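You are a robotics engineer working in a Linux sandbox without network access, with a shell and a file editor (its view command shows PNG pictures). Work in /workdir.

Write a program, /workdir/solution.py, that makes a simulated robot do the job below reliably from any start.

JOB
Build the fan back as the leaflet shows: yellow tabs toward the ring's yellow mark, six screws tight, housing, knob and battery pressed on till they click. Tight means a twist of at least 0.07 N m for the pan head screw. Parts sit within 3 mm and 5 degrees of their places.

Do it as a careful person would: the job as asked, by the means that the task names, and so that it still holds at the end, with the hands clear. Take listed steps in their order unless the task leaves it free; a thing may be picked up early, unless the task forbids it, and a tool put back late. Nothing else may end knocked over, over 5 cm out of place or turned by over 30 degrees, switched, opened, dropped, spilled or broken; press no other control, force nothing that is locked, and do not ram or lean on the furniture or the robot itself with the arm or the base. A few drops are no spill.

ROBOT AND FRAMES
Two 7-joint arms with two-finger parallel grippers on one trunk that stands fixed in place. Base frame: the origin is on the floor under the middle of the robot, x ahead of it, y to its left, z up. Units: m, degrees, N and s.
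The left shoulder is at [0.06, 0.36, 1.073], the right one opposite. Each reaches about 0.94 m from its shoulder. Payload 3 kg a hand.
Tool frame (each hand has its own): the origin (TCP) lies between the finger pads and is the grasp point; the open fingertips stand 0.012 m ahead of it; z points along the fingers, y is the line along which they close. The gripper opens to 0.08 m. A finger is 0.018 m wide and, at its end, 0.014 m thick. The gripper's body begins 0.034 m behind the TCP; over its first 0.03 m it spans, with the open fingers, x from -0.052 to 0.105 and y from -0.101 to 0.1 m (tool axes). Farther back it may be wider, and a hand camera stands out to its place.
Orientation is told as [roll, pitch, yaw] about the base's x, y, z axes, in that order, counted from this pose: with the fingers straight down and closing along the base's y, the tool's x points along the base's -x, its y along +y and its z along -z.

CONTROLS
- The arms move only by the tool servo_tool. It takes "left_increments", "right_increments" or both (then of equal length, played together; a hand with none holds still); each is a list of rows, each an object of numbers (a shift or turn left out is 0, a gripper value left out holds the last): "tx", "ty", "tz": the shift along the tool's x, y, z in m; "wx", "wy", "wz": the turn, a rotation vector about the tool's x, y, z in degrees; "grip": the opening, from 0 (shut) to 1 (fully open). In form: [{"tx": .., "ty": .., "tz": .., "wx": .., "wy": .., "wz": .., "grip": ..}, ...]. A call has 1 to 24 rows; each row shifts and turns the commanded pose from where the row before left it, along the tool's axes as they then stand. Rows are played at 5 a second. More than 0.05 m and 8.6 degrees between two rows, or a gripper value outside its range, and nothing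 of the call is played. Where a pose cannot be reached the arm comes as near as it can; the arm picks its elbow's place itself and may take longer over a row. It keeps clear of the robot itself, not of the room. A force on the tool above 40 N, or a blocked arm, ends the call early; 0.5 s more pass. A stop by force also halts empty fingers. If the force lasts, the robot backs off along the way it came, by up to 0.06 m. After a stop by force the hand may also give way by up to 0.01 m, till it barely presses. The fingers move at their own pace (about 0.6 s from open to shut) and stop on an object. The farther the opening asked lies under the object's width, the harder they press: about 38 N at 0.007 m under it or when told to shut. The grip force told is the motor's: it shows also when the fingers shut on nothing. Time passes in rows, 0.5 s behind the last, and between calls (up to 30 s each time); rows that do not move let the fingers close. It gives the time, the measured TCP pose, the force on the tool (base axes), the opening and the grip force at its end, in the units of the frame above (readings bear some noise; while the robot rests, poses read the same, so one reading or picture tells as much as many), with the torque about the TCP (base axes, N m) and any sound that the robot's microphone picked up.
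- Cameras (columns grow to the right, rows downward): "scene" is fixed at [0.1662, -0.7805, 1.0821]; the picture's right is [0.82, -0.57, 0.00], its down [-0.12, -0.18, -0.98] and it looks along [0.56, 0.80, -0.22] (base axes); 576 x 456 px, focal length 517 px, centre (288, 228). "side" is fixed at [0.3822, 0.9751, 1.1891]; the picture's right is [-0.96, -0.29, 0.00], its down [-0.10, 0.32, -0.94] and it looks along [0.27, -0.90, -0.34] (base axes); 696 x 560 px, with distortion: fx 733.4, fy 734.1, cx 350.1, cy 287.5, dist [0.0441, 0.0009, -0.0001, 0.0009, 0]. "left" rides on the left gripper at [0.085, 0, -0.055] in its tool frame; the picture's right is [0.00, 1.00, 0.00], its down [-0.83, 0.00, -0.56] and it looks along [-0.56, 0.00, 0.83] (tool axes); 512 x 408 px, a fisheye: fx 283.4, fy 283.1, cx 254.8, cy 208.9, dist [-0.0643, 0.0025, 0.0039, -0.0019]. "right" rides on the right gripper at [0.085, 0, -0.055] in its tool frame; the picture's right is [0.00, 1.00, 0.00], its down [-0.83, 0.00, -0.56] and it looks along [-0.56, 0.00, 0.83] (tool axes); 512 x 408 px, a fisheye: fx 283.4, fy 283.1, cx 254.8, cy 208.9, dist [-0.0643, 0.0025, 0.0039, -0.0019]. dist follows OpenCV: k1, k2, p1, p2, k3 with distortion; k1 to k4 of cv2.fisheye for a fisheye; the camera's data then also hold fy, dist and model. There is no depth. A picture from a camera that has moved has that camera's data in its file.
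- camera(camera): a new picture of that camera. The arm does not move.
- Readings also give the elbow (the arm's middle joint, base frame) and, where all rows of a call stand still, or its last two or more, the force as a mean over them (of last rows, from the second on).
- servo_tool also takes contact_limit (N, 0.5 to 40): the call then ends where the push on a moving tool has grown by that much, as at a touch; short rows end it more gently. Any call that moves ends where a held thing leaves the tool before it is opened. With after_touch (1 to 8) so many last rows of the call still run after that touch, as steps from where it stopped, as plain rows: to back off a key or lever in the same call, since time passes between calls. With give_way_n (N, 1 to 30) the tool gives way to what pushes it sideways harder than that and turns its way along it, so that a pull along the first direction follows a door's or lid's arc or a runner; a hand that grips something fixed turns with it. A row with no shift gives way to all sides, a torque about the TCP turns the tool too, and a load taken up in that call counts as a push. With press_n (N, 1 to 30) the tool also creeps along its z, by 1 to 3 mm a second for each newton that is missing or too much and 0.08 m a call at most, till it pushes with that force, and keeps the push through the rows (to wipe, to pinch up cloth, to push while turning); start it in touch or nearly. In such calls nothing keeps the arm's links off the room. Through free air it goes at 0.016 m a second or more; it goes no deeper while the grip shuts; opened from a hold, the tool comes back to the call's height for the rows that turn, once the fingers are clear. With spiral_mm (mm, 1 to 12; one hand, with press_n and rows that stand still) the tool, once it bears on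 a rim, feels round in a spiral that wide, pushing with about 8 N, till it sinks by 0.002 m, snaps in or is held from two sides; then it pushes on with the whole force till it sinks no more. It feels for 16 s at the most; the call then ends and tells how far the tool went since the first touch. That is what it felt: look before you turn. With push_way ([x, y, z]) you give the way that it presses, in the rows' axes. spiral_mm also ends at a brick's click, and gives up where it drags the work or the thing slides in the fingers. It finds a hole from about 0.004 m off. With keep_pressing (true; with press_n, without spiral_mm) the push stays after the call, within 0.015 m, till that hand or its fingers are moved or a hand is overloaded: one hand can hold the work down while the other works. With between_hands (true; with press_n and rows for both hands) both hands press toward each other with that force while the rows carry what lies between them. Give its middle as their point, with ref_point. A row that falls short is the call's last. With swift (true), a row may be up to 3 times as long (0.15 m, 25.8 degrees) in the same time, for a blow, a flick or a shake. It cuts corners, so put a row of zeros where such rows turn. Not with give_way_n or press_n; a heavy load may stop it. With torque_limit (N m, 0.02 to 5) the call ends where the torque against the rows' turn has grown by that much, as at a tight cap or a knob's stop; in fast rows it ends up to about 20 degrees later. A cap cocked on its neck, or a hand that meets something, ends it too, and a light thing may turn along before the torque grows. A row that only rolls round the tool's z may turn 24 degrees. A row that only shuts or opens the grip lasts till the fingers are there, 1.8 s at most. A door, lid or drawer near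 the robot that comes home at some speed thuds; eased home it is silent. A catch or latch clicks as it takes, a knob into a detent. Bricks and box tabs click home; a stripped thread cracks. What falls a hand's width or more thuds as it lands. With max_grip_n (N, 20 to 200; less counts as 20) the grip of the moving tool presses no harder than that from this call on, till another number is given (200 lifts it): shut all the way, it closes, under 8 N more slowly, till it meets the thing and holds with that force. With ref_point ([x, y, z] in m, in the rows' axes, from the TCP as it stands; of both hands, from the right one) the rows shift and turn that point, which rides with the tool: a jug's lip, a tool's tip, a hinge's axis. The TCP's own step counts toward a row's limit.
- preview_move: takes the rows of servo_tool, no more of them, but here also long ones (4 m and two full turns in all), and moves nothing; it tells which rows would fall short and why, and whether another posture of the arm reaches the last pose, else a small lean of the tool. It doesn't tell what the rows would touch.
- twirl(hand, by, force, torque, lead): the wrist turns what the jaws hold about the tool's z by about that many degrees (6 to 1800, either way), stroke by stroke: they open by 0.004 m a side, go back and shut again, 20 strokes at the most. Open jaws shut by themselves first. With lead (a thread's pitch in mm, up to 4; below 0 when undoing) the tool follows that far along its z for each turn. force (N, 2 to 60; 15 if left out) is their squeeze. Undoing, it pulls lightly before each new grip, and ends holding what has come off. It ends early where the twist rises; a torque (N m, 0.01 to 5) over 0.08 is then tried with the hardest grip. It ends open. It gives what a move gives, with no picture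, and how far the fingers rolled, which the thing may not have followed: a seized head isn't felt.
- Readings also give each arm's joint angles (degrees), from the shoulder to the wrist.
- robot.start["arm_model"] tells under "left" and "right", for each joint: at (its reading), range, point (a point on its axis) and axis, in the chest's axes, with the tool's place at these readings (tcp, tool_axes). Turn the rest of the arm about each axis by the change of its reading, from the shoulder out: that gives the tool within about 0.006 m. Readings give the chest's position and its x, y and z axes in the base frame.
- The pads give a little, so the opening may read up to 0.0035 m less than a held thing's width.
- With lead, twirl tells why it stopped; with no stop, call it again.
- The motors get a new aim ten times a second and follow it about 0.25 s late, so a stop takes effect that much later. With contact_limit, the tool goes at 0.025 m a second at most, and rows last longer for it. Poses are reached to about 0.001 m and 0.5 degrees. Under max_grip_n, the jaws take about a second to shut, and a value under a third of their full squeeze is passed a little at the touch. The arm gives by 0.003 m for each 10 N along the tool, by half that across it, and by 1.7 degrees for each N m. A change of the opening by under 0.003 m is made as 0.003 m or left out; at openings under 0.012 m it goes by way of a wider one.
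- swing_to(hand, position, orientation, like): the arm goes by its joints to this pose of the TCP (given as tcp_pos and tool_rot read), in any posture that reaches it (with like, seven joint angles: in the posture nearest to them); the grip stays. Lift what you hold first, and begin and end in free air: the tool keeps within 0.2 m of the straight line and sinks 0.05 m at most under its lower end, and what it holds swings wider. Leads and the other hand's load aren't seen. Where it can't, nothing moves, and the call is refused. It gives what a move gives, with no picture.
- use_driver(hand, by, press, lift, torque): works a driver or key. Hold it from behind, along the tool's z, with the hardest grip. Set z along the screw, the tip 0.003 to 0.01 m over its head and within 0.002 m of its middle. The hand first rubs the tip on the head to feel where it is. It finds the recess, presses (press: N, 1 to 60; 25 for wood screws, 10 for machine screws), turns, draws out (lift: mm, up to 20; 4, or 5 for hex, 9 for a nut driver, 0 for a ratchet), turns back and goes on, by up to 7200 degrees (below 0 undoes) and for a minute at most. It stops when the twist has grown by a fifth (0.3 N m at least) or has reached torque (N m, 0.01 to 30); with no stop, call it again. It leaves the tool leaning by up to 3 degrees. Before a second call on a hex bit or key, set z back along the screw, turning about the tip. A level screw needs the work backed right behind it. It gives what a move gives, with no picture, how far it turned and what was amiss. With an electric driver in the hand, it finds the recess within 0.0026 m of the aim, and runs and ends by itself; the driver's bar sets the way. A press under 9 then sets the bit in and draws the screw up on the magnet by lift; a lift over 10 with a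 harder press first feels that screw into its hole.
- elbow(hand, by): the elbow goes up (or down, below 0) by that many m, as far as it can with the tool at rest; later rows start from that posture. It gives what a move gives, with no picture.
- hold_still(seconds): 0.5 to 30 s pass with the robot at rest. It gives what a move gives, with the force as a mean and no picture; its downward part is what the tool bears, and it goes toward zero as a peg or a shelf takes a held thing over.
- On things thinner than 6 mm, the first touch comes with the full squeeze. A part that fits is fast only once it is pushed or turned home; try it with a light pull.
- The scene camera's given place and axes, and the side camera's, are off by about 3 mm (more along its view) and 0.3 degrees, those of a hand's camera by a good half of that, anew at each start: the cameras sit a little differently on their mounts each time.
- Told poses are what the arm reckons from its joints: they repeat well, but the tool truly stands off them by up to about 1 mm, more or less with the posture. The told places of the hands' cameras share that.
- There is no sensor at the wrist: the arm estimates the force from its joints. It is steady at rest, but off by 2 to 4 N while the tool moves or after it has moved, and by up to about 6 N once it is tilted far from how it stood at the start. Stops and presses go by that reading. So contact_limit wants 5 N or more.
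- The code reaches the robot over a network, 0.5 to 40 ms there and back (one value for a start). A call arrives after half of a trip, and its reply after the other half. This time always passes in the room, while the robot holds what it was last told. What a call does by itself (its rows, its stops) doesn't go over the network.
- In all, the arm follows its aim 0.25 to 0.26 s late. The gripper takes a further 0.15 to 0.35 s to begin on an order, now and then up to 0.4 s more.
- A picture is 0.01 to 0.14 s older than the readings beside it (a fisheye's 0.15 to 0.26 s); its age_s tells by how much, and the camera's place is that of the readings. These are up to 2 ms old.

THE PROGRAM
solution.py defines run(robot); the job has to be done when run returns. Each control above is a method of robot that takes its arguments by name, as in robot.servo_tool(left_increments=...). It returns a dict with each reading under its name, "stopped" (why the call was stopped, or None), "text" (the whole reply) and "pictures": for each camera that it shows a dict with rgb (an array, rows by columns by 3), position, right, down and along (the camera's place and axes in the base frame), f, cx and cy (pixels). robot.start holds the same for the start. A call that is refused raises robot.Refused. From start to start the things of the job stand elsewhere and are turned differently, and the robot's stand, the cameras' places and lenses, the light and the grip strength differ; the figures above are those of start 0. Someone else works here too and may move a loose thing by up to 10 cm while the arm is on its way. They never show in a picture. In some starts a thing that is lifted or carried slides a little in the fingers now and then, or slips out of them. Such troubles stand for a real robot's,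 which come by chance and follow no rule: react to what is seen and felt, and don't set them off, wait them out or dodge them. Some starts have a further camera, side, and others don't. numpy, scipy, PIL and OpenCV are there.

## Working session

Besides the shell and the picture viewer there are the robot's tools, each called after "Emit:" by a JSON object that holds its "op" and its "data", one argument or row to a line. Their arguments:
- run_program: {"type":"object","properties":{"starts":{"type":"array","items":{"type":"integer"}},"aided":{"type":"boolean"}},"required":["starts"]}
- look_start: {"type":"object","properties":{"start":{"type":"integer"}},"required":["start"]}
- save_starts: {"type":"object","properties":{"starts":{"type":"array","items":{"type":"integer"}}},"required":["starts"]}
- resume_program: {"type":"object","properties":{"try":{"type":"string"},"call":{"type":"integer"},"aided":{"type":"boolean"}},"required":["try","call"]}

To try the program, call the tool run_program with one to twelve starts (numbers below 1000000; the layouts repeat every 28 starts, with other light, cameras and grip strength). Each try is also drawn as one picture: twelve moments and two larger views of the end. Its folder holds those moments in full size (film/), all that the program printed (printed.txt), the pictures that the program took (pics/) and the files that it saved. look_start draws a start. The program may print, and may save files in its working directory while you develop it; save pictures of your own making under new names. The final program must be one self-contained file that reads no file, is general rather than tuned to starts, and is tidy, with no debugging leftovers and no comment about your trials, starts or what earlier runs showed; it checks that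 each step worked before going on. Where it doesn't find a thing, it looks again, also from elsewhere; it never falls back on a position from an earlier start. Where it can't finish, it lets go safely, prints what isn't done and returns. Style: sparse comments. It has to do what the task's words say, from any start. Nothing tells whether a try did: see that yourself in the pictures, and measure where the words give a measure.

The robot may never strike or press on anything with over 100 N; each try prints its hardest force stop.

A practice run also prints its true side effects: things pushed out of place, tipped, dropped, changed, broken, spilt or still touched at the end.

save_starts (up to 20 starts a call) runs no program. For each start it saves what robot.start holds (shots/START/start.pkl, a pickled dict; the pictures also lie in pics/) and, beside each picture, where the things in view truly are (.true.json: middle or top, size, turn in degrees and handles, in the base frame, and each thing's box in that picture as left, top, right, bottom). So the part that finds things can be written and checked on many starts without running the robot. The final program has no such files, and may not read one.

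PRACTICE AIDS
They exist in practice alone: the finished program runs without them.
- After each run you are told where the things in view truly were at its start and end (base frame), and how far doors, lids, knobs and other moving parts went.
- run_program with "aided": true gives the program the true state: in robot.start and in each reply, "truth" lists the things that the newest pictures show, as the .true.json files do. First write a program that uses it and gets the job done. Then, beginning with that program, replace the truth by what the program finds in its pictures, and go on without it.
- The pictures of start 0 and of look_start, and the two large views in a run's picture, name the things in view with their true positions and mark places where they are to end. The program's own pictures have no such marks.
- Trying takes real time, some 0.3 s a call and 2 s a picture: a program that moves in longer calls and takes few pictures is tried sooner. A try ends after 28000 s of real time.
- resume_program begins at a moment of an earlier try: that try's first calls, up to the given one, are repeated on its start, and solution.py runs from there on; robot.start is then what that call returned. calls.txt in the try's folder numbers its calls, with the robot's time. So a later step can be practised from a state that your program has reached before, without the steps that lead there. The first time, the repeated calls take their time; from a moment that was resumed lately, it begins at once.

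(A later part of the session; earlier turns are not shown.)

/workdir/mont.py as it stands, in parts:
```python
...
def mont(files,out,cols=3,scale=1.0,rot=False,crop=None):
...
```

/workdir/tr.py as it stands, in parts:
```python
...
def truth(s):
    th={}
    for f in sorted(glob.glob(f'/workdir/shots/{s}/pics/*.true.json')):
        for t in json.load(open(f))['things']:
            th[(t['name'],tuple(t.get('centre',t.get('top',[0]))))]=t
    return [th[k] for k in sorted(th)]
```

View /workdir/v/b.png

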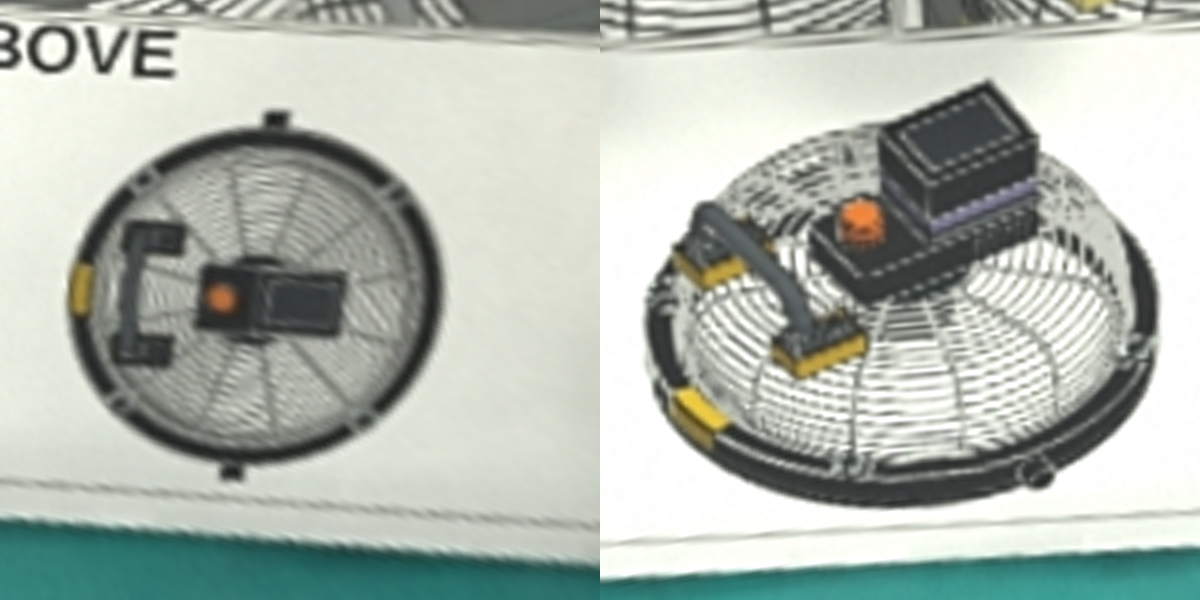

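```bash
cd /workdir; ls; ls src runs; echo; cat src/cam.py; cat src/base1.py
```

```text
m1.py
meas.py
mont.py
pics
runs
shots
solution.py
src
start0
tr.py
v
runs:
003_start2
004_start17
005_start17
006_start17
007_start17
008_start17
009_start17
010_start17
011_start17
012_start17

src:
base0.py
base1.py
cam.py

import numpy as np, cv2
from scipy.spatial.transform import Rotation as Rot
class View:
    def __init__(s, pic):
        s.rgb = np.ascontiguousarray(pic['rgb'])
        s.p = np.array(pic['position'], float)
        u, _, vt = np.linalg.svd(np.array([pic['right'], pic['down'], pic['along']], float).T)
        s.R = u @ vt
        s.f = np.array([pic['f'], pic.get('fy', pic['f'])]); s.c = np.array([pic['cx'], pic['cy']])
        s.k = np.array(pic.get('dist', np.zeros(5)), float); s.fish = pic.get('model') == 'fisheye'
    def px(s, P):
        q = (np.asarray(P, float) - s.p) @ s.R
        k = s.k
        if s.fish:
            r = np.hypot(q[..., 0], q[..., 1]) + 1e-12
            t = np.minimum(np.arctan2(r, q[..., 2]), 1.5); t2 = t * t
            xy = q[..., :2] * (t * (1 + t2 * (k[0] + t2 * (k[1] + t2 * (k[2] + t2 * k[3])))) / r)[..., None]
        else:
            x, y = q[..., 0] / q[..., 2], q[..., 1] / q[..., 2]; r2 = x * x + y * y
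            g = 1 + r2 * (k[0] + r2 * (k[1] + r2 * k[4]))
            xy = np.stack([x * g + 2 * k[2] * x * y + k[3] * (r2 + 2 * x * x), y * g + k[2] * (r2 + 2 * y * y) + 2 * k[3] * x * y], -1)
        return xy * s.f + s.c
    def ray(s, uv):
        xy = (np.asarray(uv, float) - s.c) / s.f
        r = np.hypot(xy[..., 0], xy[..., 1]) + 1e-12; t = r.copy(); k = s.k
        for _ in range(12):
            t2 = t * t
            t = r / (1 + t2 * (k[0] + t2 * (k[1] + (t2 * (k[2] + t2 * k[3]) if s.fish else 0))))
        if not s.fish: t = np.arctan(t)
        return np.concatenate([xy * (np.sin(t) / r)[..., None], np.cos(t)[..., None]], -1) @ s.R.T
    def at(s, uv, z):
        d = s.ray(uv)
        return s.p + d * ((z - s.p[2]) / d[..., 2])[..., None]
    def plane(s, o, a, b, na, nb, res):
        A, Bq = np.meshgrid((np.arange(na) - (na - 1) / 2) * res, (np.arange(nb) - (nb - 1) / 2) * res)
        P = np.asarray(o) + A[..., None] * np.asarray(a) + Bq[..., None] * np.asarray(b)
        uv = s.px(P).astype(np.float32)
        return cv2.remap(s.rgb, uv[..., 0], uv[..., 1], cv2.INTER_CUBIC)
import pickle, time
R0 = np.diag([-1.0, 1.0, -1.0])
UP = np.array([0, 0, 1.0])
def rpy(r=0, p=0, y=0):
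    return Rot.from_euler('xyz', [r, p, y], degrees=True).as_matrix() @ R0
def to_rpy(R):
    return Rot.from_matrix(R @ R0).as_euler('xyz', degrees=True)
def rz(a): return Rot.from_euler('z', a, degrees=True).as_matrix()
def mm(x): return np.round(np.array(x) * 1000, 1).tolist()
STD = ('clock', 'left_', 'right_', 'chest', 'left joints', 'right joints')
def extra(o): return ' / '.join(l for l in o['text'].split('\n') if not l.startswith(STD)).replace("the force on the tool changed by as much as was asked; the commanded pose now lies on the row's line, as far along as the tool got", 'TOUCH')
class B:
    def __init__(s, robot):
        s.r = robot; s.last = robot.start; s.n = 0
        s.cmd = {h: s.pose(h) for h in ('left', 'right')}
    def pose(s, h):
        return np.array(s.last[h + '_tcp_pos']), rpy(*s.last[h + '_tool_rot'])
    def call(s, name, **k):
        o = getattr(s.r, name)(**k)
        if 'left_tcp_pos' in o: s.last = o
        return o
    def say(s, h, tag=''):
        o = s.last
        print(tag, h[0], 'at', mm(o[h + '_tcp_pos']), 'err', mm(o[h + '_tcp_pos'] - s.cmd[h][0]), o[h + '_tool_rot'], 'F', o[h + '_contact_force'], 'T', o[h + '_wrist_torque'], 'w', mm(o[h + '_width']), 't', o['clock'], extra(o))
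    def path(s, h, poses, grip=None, step=0.045, ang=8.0, show=True, still=0, **k):
        p0, Ra = s.cmd[h]; rows = []
        for p, R in poses:
            p = p0 if p is None else np.array(p, float); R = Ra if R is None else R
            w = Rot.from_matrix(Ra.T @ R).as_rotvec()
            n = int(max(1, np.ceil(np.linalg.norm(p - p0) / step), np.ceil(np.degrees(np.linalg.norm(w)) / ang)))
            for i in range(n):
                t = (Ra @ Rot.from_rotvec(w * i / n).as_matrix()).T @ (p - p0) / n
                d = dict(zip(('tx', 'ty', 'tz', 'wx', 'wy', 'wz'), map(float, [*t, *np.degrees(w / n)])))
                if grip is not None: d['grip'] = grip
                rows.append(d)
            p0, Ra = p, R
        rows += [{'tz': 0.0}] * still
        s.cmd[h] = p0, Ra
        for i in range(0, len(rows), 24):
            o = s.call('servo_tool', **{h + '_increments': rows[i:i + 24]}, **k)
            if o['stopped']: break
        if show or o['stopped'] or 'short' in o['text']: s.say(h, show if isinstance(show, str) else '')
        if o['stopped'] or 'short' in o['text'] or 'press_n' in k: s.cmd[h] = s.pose(h)
        return o
    def move(s, h, p=None, R=None, **k): return s.path(h, [(p, R)], **k)
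    def by(s, h, d, **k): return s.move(h, s.cmd[h][0] + d, **k)
    def snap(s, c, name=None):
        o = s.call('camera', camera=c)
        s.n += 1
        pickle.dump({k: v for k, v in o.items()}, open('%s.pkl' % (name or 's%03d_%s' % (s.n, c)), 'wb'))
        s.truth = o.get('truth')
        return View(o['pictures'][c])
    def look(s, h, target, dist, R, name=None):
        cam = np.array([0.085, 0, -0.055]); al = np.array([-0.56, 0, 0.83])
        al = Rot.from_rotvec([0, np.radians(8), 0]).apply(al)
        s.move(h, np.array(target) - R @ (cam + al * dist), R, still=2, show=False)
        return s.snap(h, name)
    def true(s, name, near=None):
        T = [t for t in s.last.get('truth', []) if name in t['name']]
        if near is not None: T = sorted(T, key=lambda t: np.linalg.norm(np.array(t['centre']) - near))[:1]
        print('   TRUE', [(t['name'][-12:], t['centre'], t.get('yaw'), t.get('tilt'), t.get('pivot'), t.get('now')) for t in T])
        return T
CIRC = np.stack([np.cos(np.arange(16) * np.pi / 8), np.sin(np.arange(16) * np.pi / 8)], 1)
def screw_solids(neck, a):
    u = np.cross(a, [0.3, 0.1, 1.0]); u /= np.linalg.norm(u); ring = CIRC @ np.array([u, np.cross(a, u)])
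    f = lambda L: np.concatenate([neck + s * a + r * ring for s, r in L])
    return [f([(0, .0041), (-.004, .0041), (-.006, .0027)]), f([(0, .0019), (.012, .0019)])]
def lying(x, y, h):
    c, s = np.cos(np.radians(h)), np.sin(np.radians(h))
    a = np.array([c * .982, s * .982, -.189])
    return np.array([x, y, .7541]), a
def fit_screw(v, P):
    from scipy.optimize import minimize
    n, res = 161, 0.00025; o = np.array([P[0], P[1], .753])
    im = v.plane(o, [1, 0, 0], [0, 1, 0], n, n, res).astype(np.float32) + 3
    q = im[..., 0] / (im[..., 1] + im[..., 2]) * 2; q0 = np.median(q)
    m = np.clip((q - q0) / (0.9 - q0), 0, 1)
    jj, ii = np.nonzero(m > .5); c = o[:2] + (np.array([ii.mean(), jj.mean()]) - n // 2) * res
    def cost(x):
        t = np.zeros((n, n), np.uint8)
        for S in screw_solids(*lying(c[0] + x[0] * .001, c[1] + x[1] * .001, x[2] * 10)):
            g = v.p + (S - v.p) * ((o[2] - v.p[2]) / (S[:, 2] - v.p[2]))[:, None]
            cv2.fillConvexPoly(t, cv2.convexHull(np.round((((g - o)[:, :2]) / res + n // 2) * 16).astype(np.int32)), 255, cv2.LINE_AA, 4)
        t = cv2.GaussianBlur(t.astype(np.float32), (0, 0), 1.5)
        return -np.corrcoef(t.ravel(), m.ravel())[0, 1]
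    x = min(([0, 0, h] for h in np.arange(0, 36, 1.5)), key=cost)
    r = minimize(cost, x, method='Nelder-Mead', options=dict(initial_simplex=np.vstack([x, x + np.eye(3) * .7]), xatol=.02, fatol=1e-4))
    print('screw fit', r.fun, mm(c + r.x[:2] * .001), r.x[2] * 10)
    return c[0] + r.x[0] * .001, c[1] + r.x[1] * .001, r.x[2] * 10
def dark(v, P, rad=0.006, res=0.0002):
    P = np.array(P, float)
    for it in range(3):
        n = int(2 * rad / res) | 1
        im = v.plane(P, [1, 0, 0], [0, 1, 0], n, n, res).astype(float).mean(2)
        g = cv2.GaussianBlur(im, (0, 0), 5)
        j, i = np.unravel_index(g.argmin(), g.shape)
        bg = np.median(im); m = (im < (bg + g.min()) / 2).astype(np.uint8)
        _, lab = cv2.connectedComponents(m); m = lab == lab[j, i]
        jj, ii = np.nonzero(m)
        P = P + np.array([ii.mean() - (n - 1) / 2, jj.mean() - (n - 1) / 2, 0]) * res
    return P
def wrap(a, m=360): return (a + m / 2) % m - m / 2

def st(b, h, H, tag=''):
    T = b.last['truth']; S = min([t for t in T if 'pan' in t['name']], key=lambda t: np.linalg.norm(np.array(t['centre']) - H)); D = [t for t in T if 'shaft' in t['name']][0]
    o = b.last
    print(tag, 't', o['clock'], 'tcp', mm(o[h + '_tcp_pos'] - H), 'F', o[h + '_contact_force'], 'bit', mm(D['pivot'] - H), D['axis'][:2], D['now'], 'screw', mm(S['centre'] - H), S['yaw'], S['tilt'], extra(o))
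```

```bash
cd /workdir; sed -n '/^def run/,$p' solution.py; cat tr.py meas.py mont.py; python3 -c "
import tr,json
for t in tr.truth(17): print(t)
" | head -60
```

```text
def run(robot):
    b = B(robot); h = 'right'; l = 'left'
    C = np.array([.556, .05, .785])
    b.by(h, UP * .15, show=False)
    b.move(l, [.45, .4, 1.0], rpy(0, -50, -70), show=False)
    def job(name, P, R, w, Q, R2, press):
        b.move(h, [.48, -.22, .95], R, grip=w, show=False)
        b.move(h, P + UP * .06, R, show=False)
        b.move(h, P, R, step=.005, contact_limit=6)
        b.by(h, UP * .0007, show=False)
        b.move(h, grip=0)
        b.by(h, UP * .06, step=.02, show=False)
        b.move(h, [.48, -.22, .95], R, show=False)
        b.move(h, [.48, -.22, .99], R2, show=False)
        b.move(h, [*Q[:2], .99], show=False)
        b.move(h, Q + UP * .04, still=2, show=False); b.snap(h, name + '_over'); b.true(name)
        b.move(h, Q - UP * .02, step=.003, contact_limit=6, show='touch'); b.true(name)
        if press:
            o = b.call('servo_tool', right_increments=[{'tz': 0.}] * 5, press_n=press, spiral_mm=4, push_way=list(R2.T @ -UP)); b.say(h, 'spiral'); b.cmd[h] = b.pose(h); b.true(name)
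        b.move(h, grip=w, show=False)
        b.by(h, UP * .05, still=2, show=False); b.snap(h, name + '_on'); b.true(name)
        b.move(h, [.48, -.22, .99], show=False)
    job('handle', np.array([.63, -.156, .793]) + rz(-131)[:, 0] * -.011, rpy(0, 0, -41), .4, C + [0, .091, .113], rpy(0, 0, 0), 0)
    job('housing', np.array([.566, -.35, .783]) + rz(-106)[:, 0] * .021, rpy(0, -15, -16), 1, C + [0, -.021 - .01, .10], rpy(0, -15, 0), 28)
import pickle, json, glob
def truth(s):
    th={}
    for f in sorted(glob.glob(f'/workdir/shots/{s}/pics/*.true.json')):
        for t in json.load(open(f))['things']:
            th[(t['name'],tuple(t.get('centre',t.get('top',[0]))))]=t
    return [th[k] for k in sorted(th)]
import sys; sys.path.insert(0,'/workdir/src')
from cam import *
from mont import *
def V(f): return View(load(f))
def grid(v,o,a,b,w,h,res,step=0.01,label=''):
    """picture of plane through o; a to the right, b up"""
    na,nb=int(w/res),int(h/res)
    im=np.ascontiguousarray(v.plane(o,a,-np.asarray(b,float),na,nb,res)[:,:,::-1])
    im=(255*(im/255.)**0.7).astype(np.uint8)
    ov=im.copy()
    for k in range(-40,41):
        x=int(round((na-1)/2+k*step/res)); y=int(round((nb-1)/2-k*step/res))
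        cv2.line(ov,(x,0),(x,nb),(0,0,255),1); cv2.line(ov,(0,y),(na,y),(0,0,255),1)
    im=cv2.addWeighted(im,.75,ov,.25,0)
    for k in range(-40,41):
        x=int(round((na-1)/2+k*step/res)); y=int(round((nb-1)/2-k*step/res))
        cv2.putText(im,'%g'%round(k*step*1000,1),(x-8,nb-4),0,.35,(255,0,255),1); cv2.putText(im,'%g'%round(k*step*1000,1),(0,y+3),0,.35,(255,0,255),1)
    cv2.putText(im,label,(25,12),0,.45,(0,0,255),1)
    return im
def top(v,o,yaw,w,h,res,step=0.01,label=''):
    c,s=np.cos(np.radians(yaw)),np.sin(np.radians(yaw))
    return grid(v,o,[c,s,0],[-s,c,0],w,h,res,step,label)
def tile(ims,cols,out='/workdir/v/a.png'):
    h=max(i.shape[0] for i in ims); w=max(i.shape[1] for i in ims)
    ims=[cv2.copyMakeBorder(i,0,h-i.shape[0],0,w-i.shape[1],0) for i in ims]
    while len(ims)%cols: ims.append(ims[0]*0)
    cv2.imwrite(out,np.vstack([np.hstack(ims[i:i+cols]) for i in range(0,len(ims),cols)]))
def tri(obs):
    A=np.zeros((3,3));b=np.zeros(3)
    for v,uv in obs:
        d=v.ray(np.array(uv,float)); M=np.eye(3)-np.outer(d,d); A+=M; b+=M@v.p
    P=np.linalg.solve(A,b)
    return P,[np.round(v.px(P)-uv,1) for v,uv in obs]
import sys,pickle,cv2,numpy as np,glob,os
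def load(f):
    d=pickle.load(open(f,'rb'))
    return list(d['pictures'].values())[0] if 'pictures' in d else d
def mont(files,out,cols=3,scale=1.0,rot=False,crop=None):
    ims=[]
    for f in files:
        im=load(f)['rgb'][:,:,::-1] if f.endswith('pkl') else cv2.imread(f)
        if crop: im=im[crop[1]:crop[3],crop[0]:crop[2]]
        if rot: im=im[::-1,::-1]
        im=cv2.resize(np.ascontiguousarray(im),None,fx=scale,fy=scale,interpolation=cv2.INTER_CUBIC)
        cv2.putText(im,os.path.basename(f)[:-4],(5,15),0,0.5,(0,0,255),1)
        ims.append(im)
    h=max(i.shape[0] for i in ims); w=max(i.shape[1] for i in ims)
    ims=[cv2.copyMakeBorder(i,0,h-i.shape[0],0,w-i.shape[1],0) for i in ims]
    while len(ims)%cols: ims.append(ims[0]*0)
    cv2.imwrite(out,np.vstack([np.hstack(ims[i:i+cols]) for i in range(0,len(ims),cols)]))
{'name': 'control housing', 'centre': [0.566, -0.35, 0.766], 'size': [0.11, 0.056, 0.033], 'yaw': -106.0, 'tilt': 0, 'foot_top_z': [0.75, 0.783], 'box': [229, 228, 269, 262]}
{'name': 'cross screwdriver', 'centre': [0.68, -0.366, 0.851], 'size': [0.032, 0.028, 0.19], 'yaw': -90.0, 'tilt': 1, 'foot_top_z': [0.756, 0.946]}
{'name': 'domed wire guard', 'centre': [0.524, 0.42, 0.787], 'size': [0.241, 0.241, 0.074], 'yaw': 9.0, 'tilt': 0, 'foot_top_z': [0.75, 0.824], 'box': [221, 387, 490, 577]}
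{'name': 'electric cross screwdriver', 'centre': [0.679, -0.283, 0.909], 'size': [0.042, 0.042, 0.134], 'yaw': -90.0, 'tilt': 0, 'foot_top_z': [0.842, 0.976], 'box': [167, 141, 197, 220]}
{'name': 'electric cross screwdriver shaft', 'centre': [0.68, -0.283, 0.805], 'moves': 'turns', 'axis': [-0.01, 0.0, 1.0], 'pivot': [0.68, -0.283, 0.756], 'now': -0.0, 'shut_open': [0.0, 360.0], 'box': [183, 220, 188, 232]}
{'name': 'pan head screw', 'centre': [0.398, -0.286, 0.753], 'size': [0.009, 0.009, 0.018], 'yaw': -108.0, 'tilt': 80, 'foot_top_z': [0.746, 0.761]}
{'name': 'pan head screw', 'centre': [0.461, -0.345, 0.754], 'size': [0.009, 0.009, 0.018], 'yaw': -91.0, 'tilt': 79, 'foot_top_z': [0.747, 0.76]}
{'name': 'pan head screw', 'centre': [0.488, -0.253, 0.754], 'size': [0.009, 0.009, 0.018], 'yaw': -35.0, 'tilt': 79, 'foot_top_z': [0.747, 0.76], 'box': [295, 262, 302, 267]}
{'name': 'pan head screw', 'centre': [0.601, -0.239, 0.754], 'size': [0.009, 0.009, 0.018], 'yaw': 30.0, 'tilt': 79, 'foot_top_z': [0.747, 0.76], 'box': [231, 267, 240, 274]}
{'name': 'pan head screw', 'centre': [0.728, -0.139, 0.754], 'size': [0.009, 0.009, 0.018], 'yaw': -19.0, 'tilt': 79, 'foot_top_z': [0.747, 0.76], 'box': [153, 294, 165, 300]}
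{'name': 'pan head screw', 'centre': [0.74, -0.038, 0.753], 'size': [0.009, 0.009, 0.018], 'yaw': 5.0, 'tilt': 80, 'foot_top_z': [0.746, 0.761], 'box': [143, 318, 153, 328]}
{'name': 'ribbed speed knob', 'centre': [0.373, -0.328, 0.758], 'size': [0.024, 0.023, 0.017], 'yaw': 162.0, 'tilt': 0, 'foot_top_z': [0.75, 0.767], 'box': [344, 239, 357, 252]}
{'name': 'rim ring', 'centre': [0.555, 0.05, 0.778], 'size': [0.276, 0.302, 0.032], 'yaw': -90.0, 'tilt': 0, 'foot_top_z': [0.762, 0.794], 'box': [166, 280, 382, 379]}
{'name': 'short carry handle', 'centre': [0.63, -0.156, 0.773], 'size': [0.04, 0.112, 0.046], 'yaw': -131.0, 'tilt': 0, 'foot_top_z': [0.75, 0.796], 'box': [188, 265, 241, 291]}
{'name': 'small battery', 'centre': [0.439, -0.162, 0.772], 'size': [0.065, 0.051, 0.044], 'yaw': 81.0, 'tilt': 0, 'foot_top_z': [0.75, 0.794], 'box': [317, 252, 348, 287]}
{'name': 'way bar (green end pushed in: it drives in; red: o', 'centre': [0.674, -0.283, 0.858], 'moves': 'slides', 'axis': [-1.0, 0.0, -0.01], 'now': 0.005, 'shut_open': [-0.005, 0.005], 'box': [173, 206, 203, 213]}
```

View /workdir/start0/pics/000_scene.png

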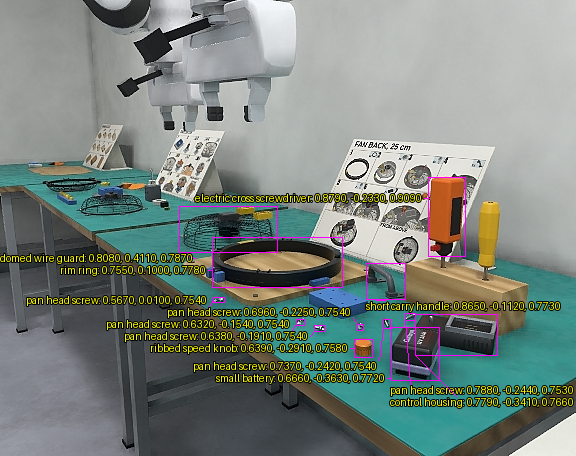

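```bash
cd /workdir; ls runs/003_start2 runs/010_start17 runs/012_start17; python3 -c "
from mont import *
mont(sorted(glob.glob('runs/003_start2/leaf*.pkl')),'v/a.png',cols=2,scale=1.8,rot=True)"
```

```text
runs/003_start2:
bat0.pkl
block0.pkl
calls.txt
drv0.pkl
drv1.pkl
film
film.png
guard0.pkl
guard1.pkl
guard2.pkl
guard3.pkl
handle0.pkl
hous0.pkl
knob0.pkl
leaf0.pkl
leaf_00.pkl
leaf_01.pkl
leaf_02.pkl
leaf_03.pkl
leaf_10.pkl
leaf_11.pkl
leaf_12.pkl
leaf_13.pkl
leaf_20.pkl
leaf_21.pkl
leaf_22.pkl
leaf_23.pkl
parts0.pkl
pics
printed.txt
ring0.pkl
ring_0.pkl
ring_1.pkl
ring_2.pkl
ring_3.pkl
ring_4.pkl
ring_5.pkl
screw0.pkl
solution.py

runs/010_start17:
above.pkl
calls.txt
film
film.png
gheld.pkl
gover.pkl
gside.pkl
gtop.pkl
in.pkl
on1.pkl
out.pkl
pics
printed.txt
solution.py

runs/012_start17:
battery0.pkl
battery1.pkl
battery2.pkl
battery_held.pkl
battery_pre.pkl
calls.txt
film
film.png
gside.pkl
handle0.pkl
handle1.pkl
handle2.pkl
handle_held.pkl
handle_pre.pkl
housing0.pkl
housing1.pkl
housing2.pkl
housing_held.pkl
housing_pre.pkl
knob0.pkl
knob1.pkl
knob2.pkl
knob_held.pkl
knob_pre.pkl
pics
printed.txt
solution.py
```

View /workdir/v/a.png

```text
read_image /workdir/v/a.png failed: ret.returncode=1, ret.stderr=b'convert: the picture is 1844x5138 pixels; each side may be at most 4096\n'
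```

```bash
cd /workdir; python3 -c "
from mont import *
mont(['runs/003_start2/leaf_%s.pkl'%s for s in ['01','02','03','10','11','12','21','22','13']],'v/a.png',cols=3,scale=1.2,rot=True)"
sed -i 's/-.021 - .01, .10\]/-.021 - .015, .10]/' solution.py; tail -2 solution.py
```

```text
    job('handle', np.array([.63, -.156, .793]) + rz(-131)[:, 0] * -.011, rpy(0, 0, -41), .4, C + [0, .091, .113], rpy(0, 0, 0), 0)
    job('housing', np.array([.566, -.35, .783]) + rz(-106)[:, 0] * .021, rpy(0, -15, -16), 1, C + [0, -.021 - .015, .10], rpy(0, -15, 0), 28)
```

View /workdir/v/a.png

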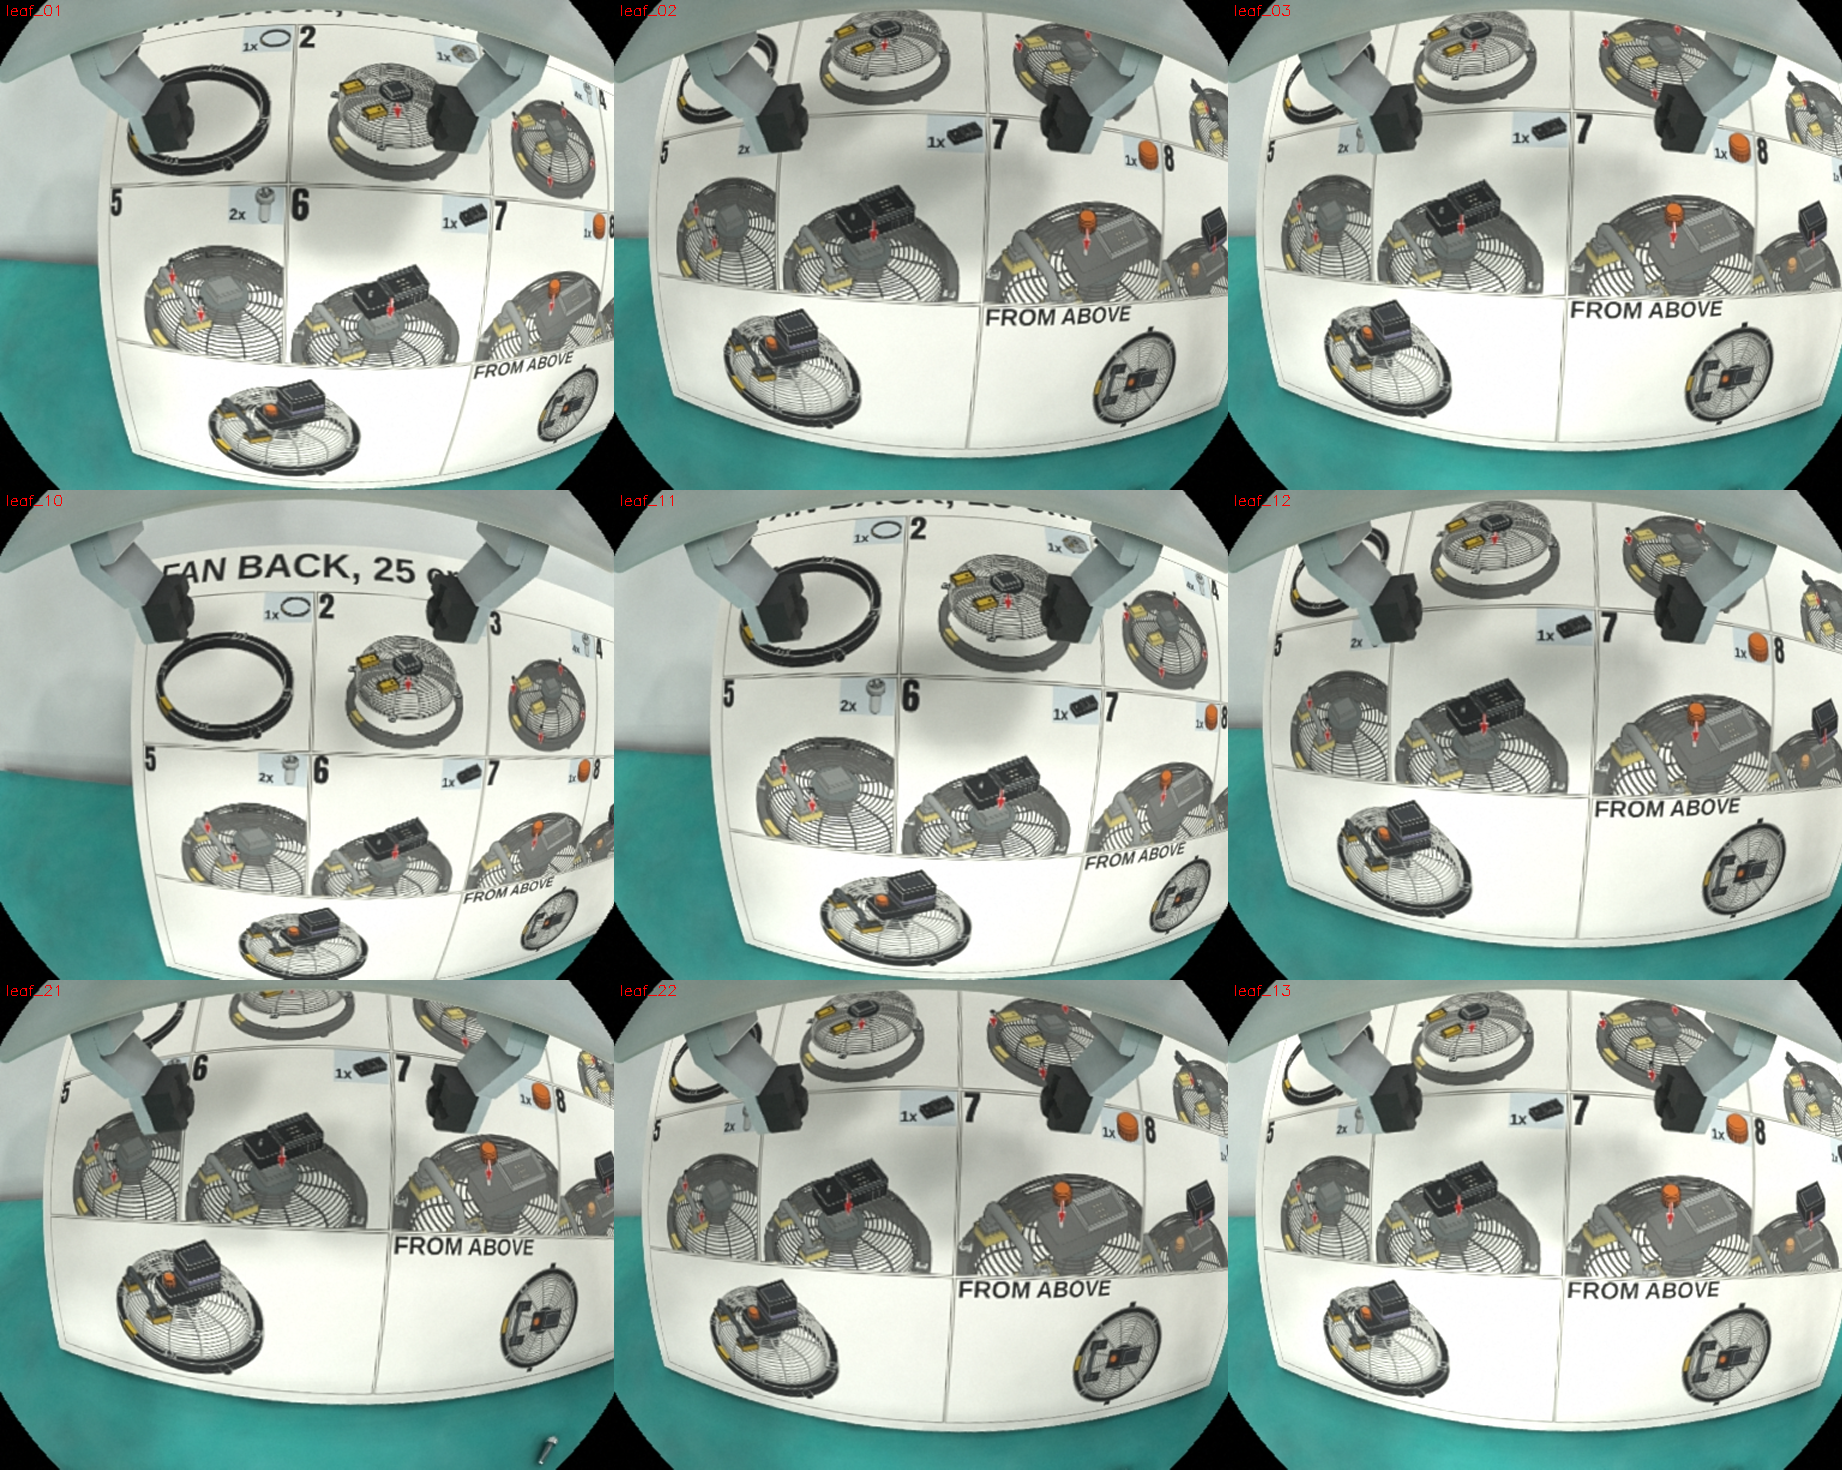

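Emit:
{"op": "resume_program", "data": {
  "try": "010_start17",
  "call": 101,
  "aided": true
}}

```text
start 17: the program ran to its end; ended at 204 s after 35 calls; force stops 2, the hardest at 58 N; side effects: none; picture: runs/013_start17/film.png
truly, at the start (base frame, m): domed wire guard middle [0.524, 0.42, 0.787], turned 9.0 degrees; short carry handle middle [0.63, -0.156, 0.773], turned -131.0 degrees; pan head screw middle [0.601, -0.239, 0.754], turned 30.0 degrees; pan head screw middle [0.488, -0.253, 0.754], turned -35.0 degrees; pan head screw middle [0.461, -0.345, 0.754], turned -91.0 degrees; pan head screw middle [0.74, -0.038, 0.753], turned 5.0 degrees; pan head screw middle [0.728, -0.139, 0.754], turned -19.0 degrees; pan head screw middle [0.398, -0.286, 0.753], turned -108.0 degrees; control housing middle [0.566, -0.35, 0.766], turned -106.0 degrees; ribbed speed knob middle [0.373, -0.328, 0.758], turned 162.0 degrees; small battery middle [0.439, -0.162, 0.772], turned 81.0 degrees; electric cross screwdriver middle [0.679, -0.283, 0.909], turned -90.0 degrees; cross screwdriver middle [0.68, -0.366, 0.851], turned -90.0 degrees; way bar (green end pushed in: it drives in; red: o middle [0.674, -0.283, 0.858], slid to 0.005 (shut -0.005, open 0.005); rim ring middle [0.555, 0.05, 0.778], turned -90.0 degrees; electric cross screwdriver shaft middle [0.68, -0.283, 0.805], turned to -0.0 degrees (shut 0.0, open 360.0)
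truly, at the end (base frame, m): domed wire guard middle [0.557, 0.052, 0.822], turned -90.0 degrees; short carry handle middle [0.558, 0.132, 0.878], turned -90.0 degrees; pan head screw middle [0.601, -0.239, 0.754], turned 30.0 degrees; pan head screw middle [0.488, -0.253, 0.754], turned -35.0 degrees; pan head screw middle [0.461, -0.345, 0.754], turned -91.0 degrees; pan head screw middle [0.74, -0.038, 0.753], turned 5.0 degrees; pan head screw middle [0.728, -0.139, 0.754], turned -19.0 degrees; pan head screw middle [0.465, -0.041, 0.792], turned -160.0 degrees; control housing middle [0.566, -0.35, 0.766], turned -106.0 degrees; ribbed speed knob middle [0.373, -0.328, 0.758], turned 162.0 degrees; small battery middle [0.439, -0.162, 0.772], turned 81.0 degrees; electric cross screwdriver middle [0.679, -0.283, 0.909], turned -90.0 degrees; way bar (green end pushed in: it drives in; red: o middle [0.674, -0.283, 0.858], slid to 0.005 (shut -0.005, open 0.005); cross screwdriver middle [0.68, -0.366, 0.851], turned -90.0 degrees; electric cross screwdriver shaft middle [0.68, -0.283, 0.805], turned to -0.0 degrees (shut 0.0, open 360.0); rim ring middle [0.557, 0.051, 0.778], turned -90.0 degrees
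truly, parts that move: way bar (green end pushed in: it drives in; red: o slides from -5 (shut) to 5 (open) mm: 5 at the start, 5 to 5 on the way, 5 at the end; electric cross screwdriver shaft turns from 0 (shut) to 360 (open) degrees: -0 at the start, -0 to -0 on the way, -0 at the end
 r at [636.7, -146.9, 792.9] err [-0.5, 0.8, -0.1] [0.0, -0.1, -41.1] F [0.4, 2.4, 0.4] T [-0.32, -0.09, 0.07] w 31.8 t 152.6 
 r at [636.9, -147.3, 793.7] err [-0.3, 0.4, -0.0] [0.0, -0.1, -41.1] F [0.8, 2.2, 0.7] T [-0.34, -0.05, -0.03] w 11.8 t 154.4 
   TRUE [('carry handle', [0.556, 0.13, 0.917], -90.0, 1, None, None)]
touch r at [555.6, 141.0, 898.8] err [-0.4, -0.0, 20.8] [-0.1, 0.0, -0.2] F [-0.8, 3.2, 2.2] T [-0.29, 0.11, -0.01] w 11.8 t 167.4 stopped in row 16 (right hand): TOUCH
   TRUE [('carry handle', [0.556, 0.13, 0.878], -90.0, 1, None, None)]
   TRUE [('carry handle', [0.556, 0.129, 0.878], -90.0, 0, None, None)]
 r at [561.0, -369.0, 795.4] err [0.8, 1.2, 12.4] [0.0, -15.0, -15.7] F [-3.9, 1.2, 2.2] T [0.01, -0.41, 0.0] w 80.0 t 178.2 stopped in row 11 (right hand): TOUCH
 r at [561.7, -369.7, 796.2] err [0.7, -0.7, 0.1] [-0.1, -15.0, -15.7] F [-2.0, 1.7, -0.6] T [-0.12, -0.43, -0.06] w 0.0 t 180.4 
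   TRUE [('trol housing', [0.566, -0.35, 0.766], -106.0, 0, None, None)]
touch r at [558.2, 12.8, 865.0] err [2.2, -1.2, 0.0] [0.0, -15.0, -0.2] F [1.4, 1.3, 0.6] T [-0.09, -0.09, -0.07] w 0.0 t 193.5 
   TRUE [('trol housing', [0.566, -0.35, 0.766], -106.0, 0, None, None)]
spiral r at [557.3, 11.2, 857.3] err [1.3, -2.8, -7.7] [-0.2, -14.6, -0.2] F [3.3, -6.2, -0.3] T [-0.11, 0.05, -0.18] w 8.8 t 199.8 the right tool went since the first touch: [-0.0008, -0.0026, 0.0002] / stops so far: 1, the hardest at 41 N / stopped in row 5 (right hand): the force on the tool passed its limit at 41 N (the readings are from after the stop); the commanded pose is now the measured one
   TRUE [('trol housing', [0.566, -0.35, 0.766], -106.0, 0, None, None)]
 r at [558.0, -2.9, 858.7] err [0.7, -14.1, 1.4] [0.0, -14.3, 0.1] F [2.4, 1.5, 0.9] T [-0.19, -0.04, -0.1] w 36.2 t 200.9 stops so far: 2, the hardest at 58 N / stopped in row 1 (right hand): the force on the tool passed its limit at 58 N (the readings are from after the stop); the commanded pose is now the measured one
   TRUE [('trol housing', [0.566, -0.35, 0.766], -106.0, 0, None, None)]
```

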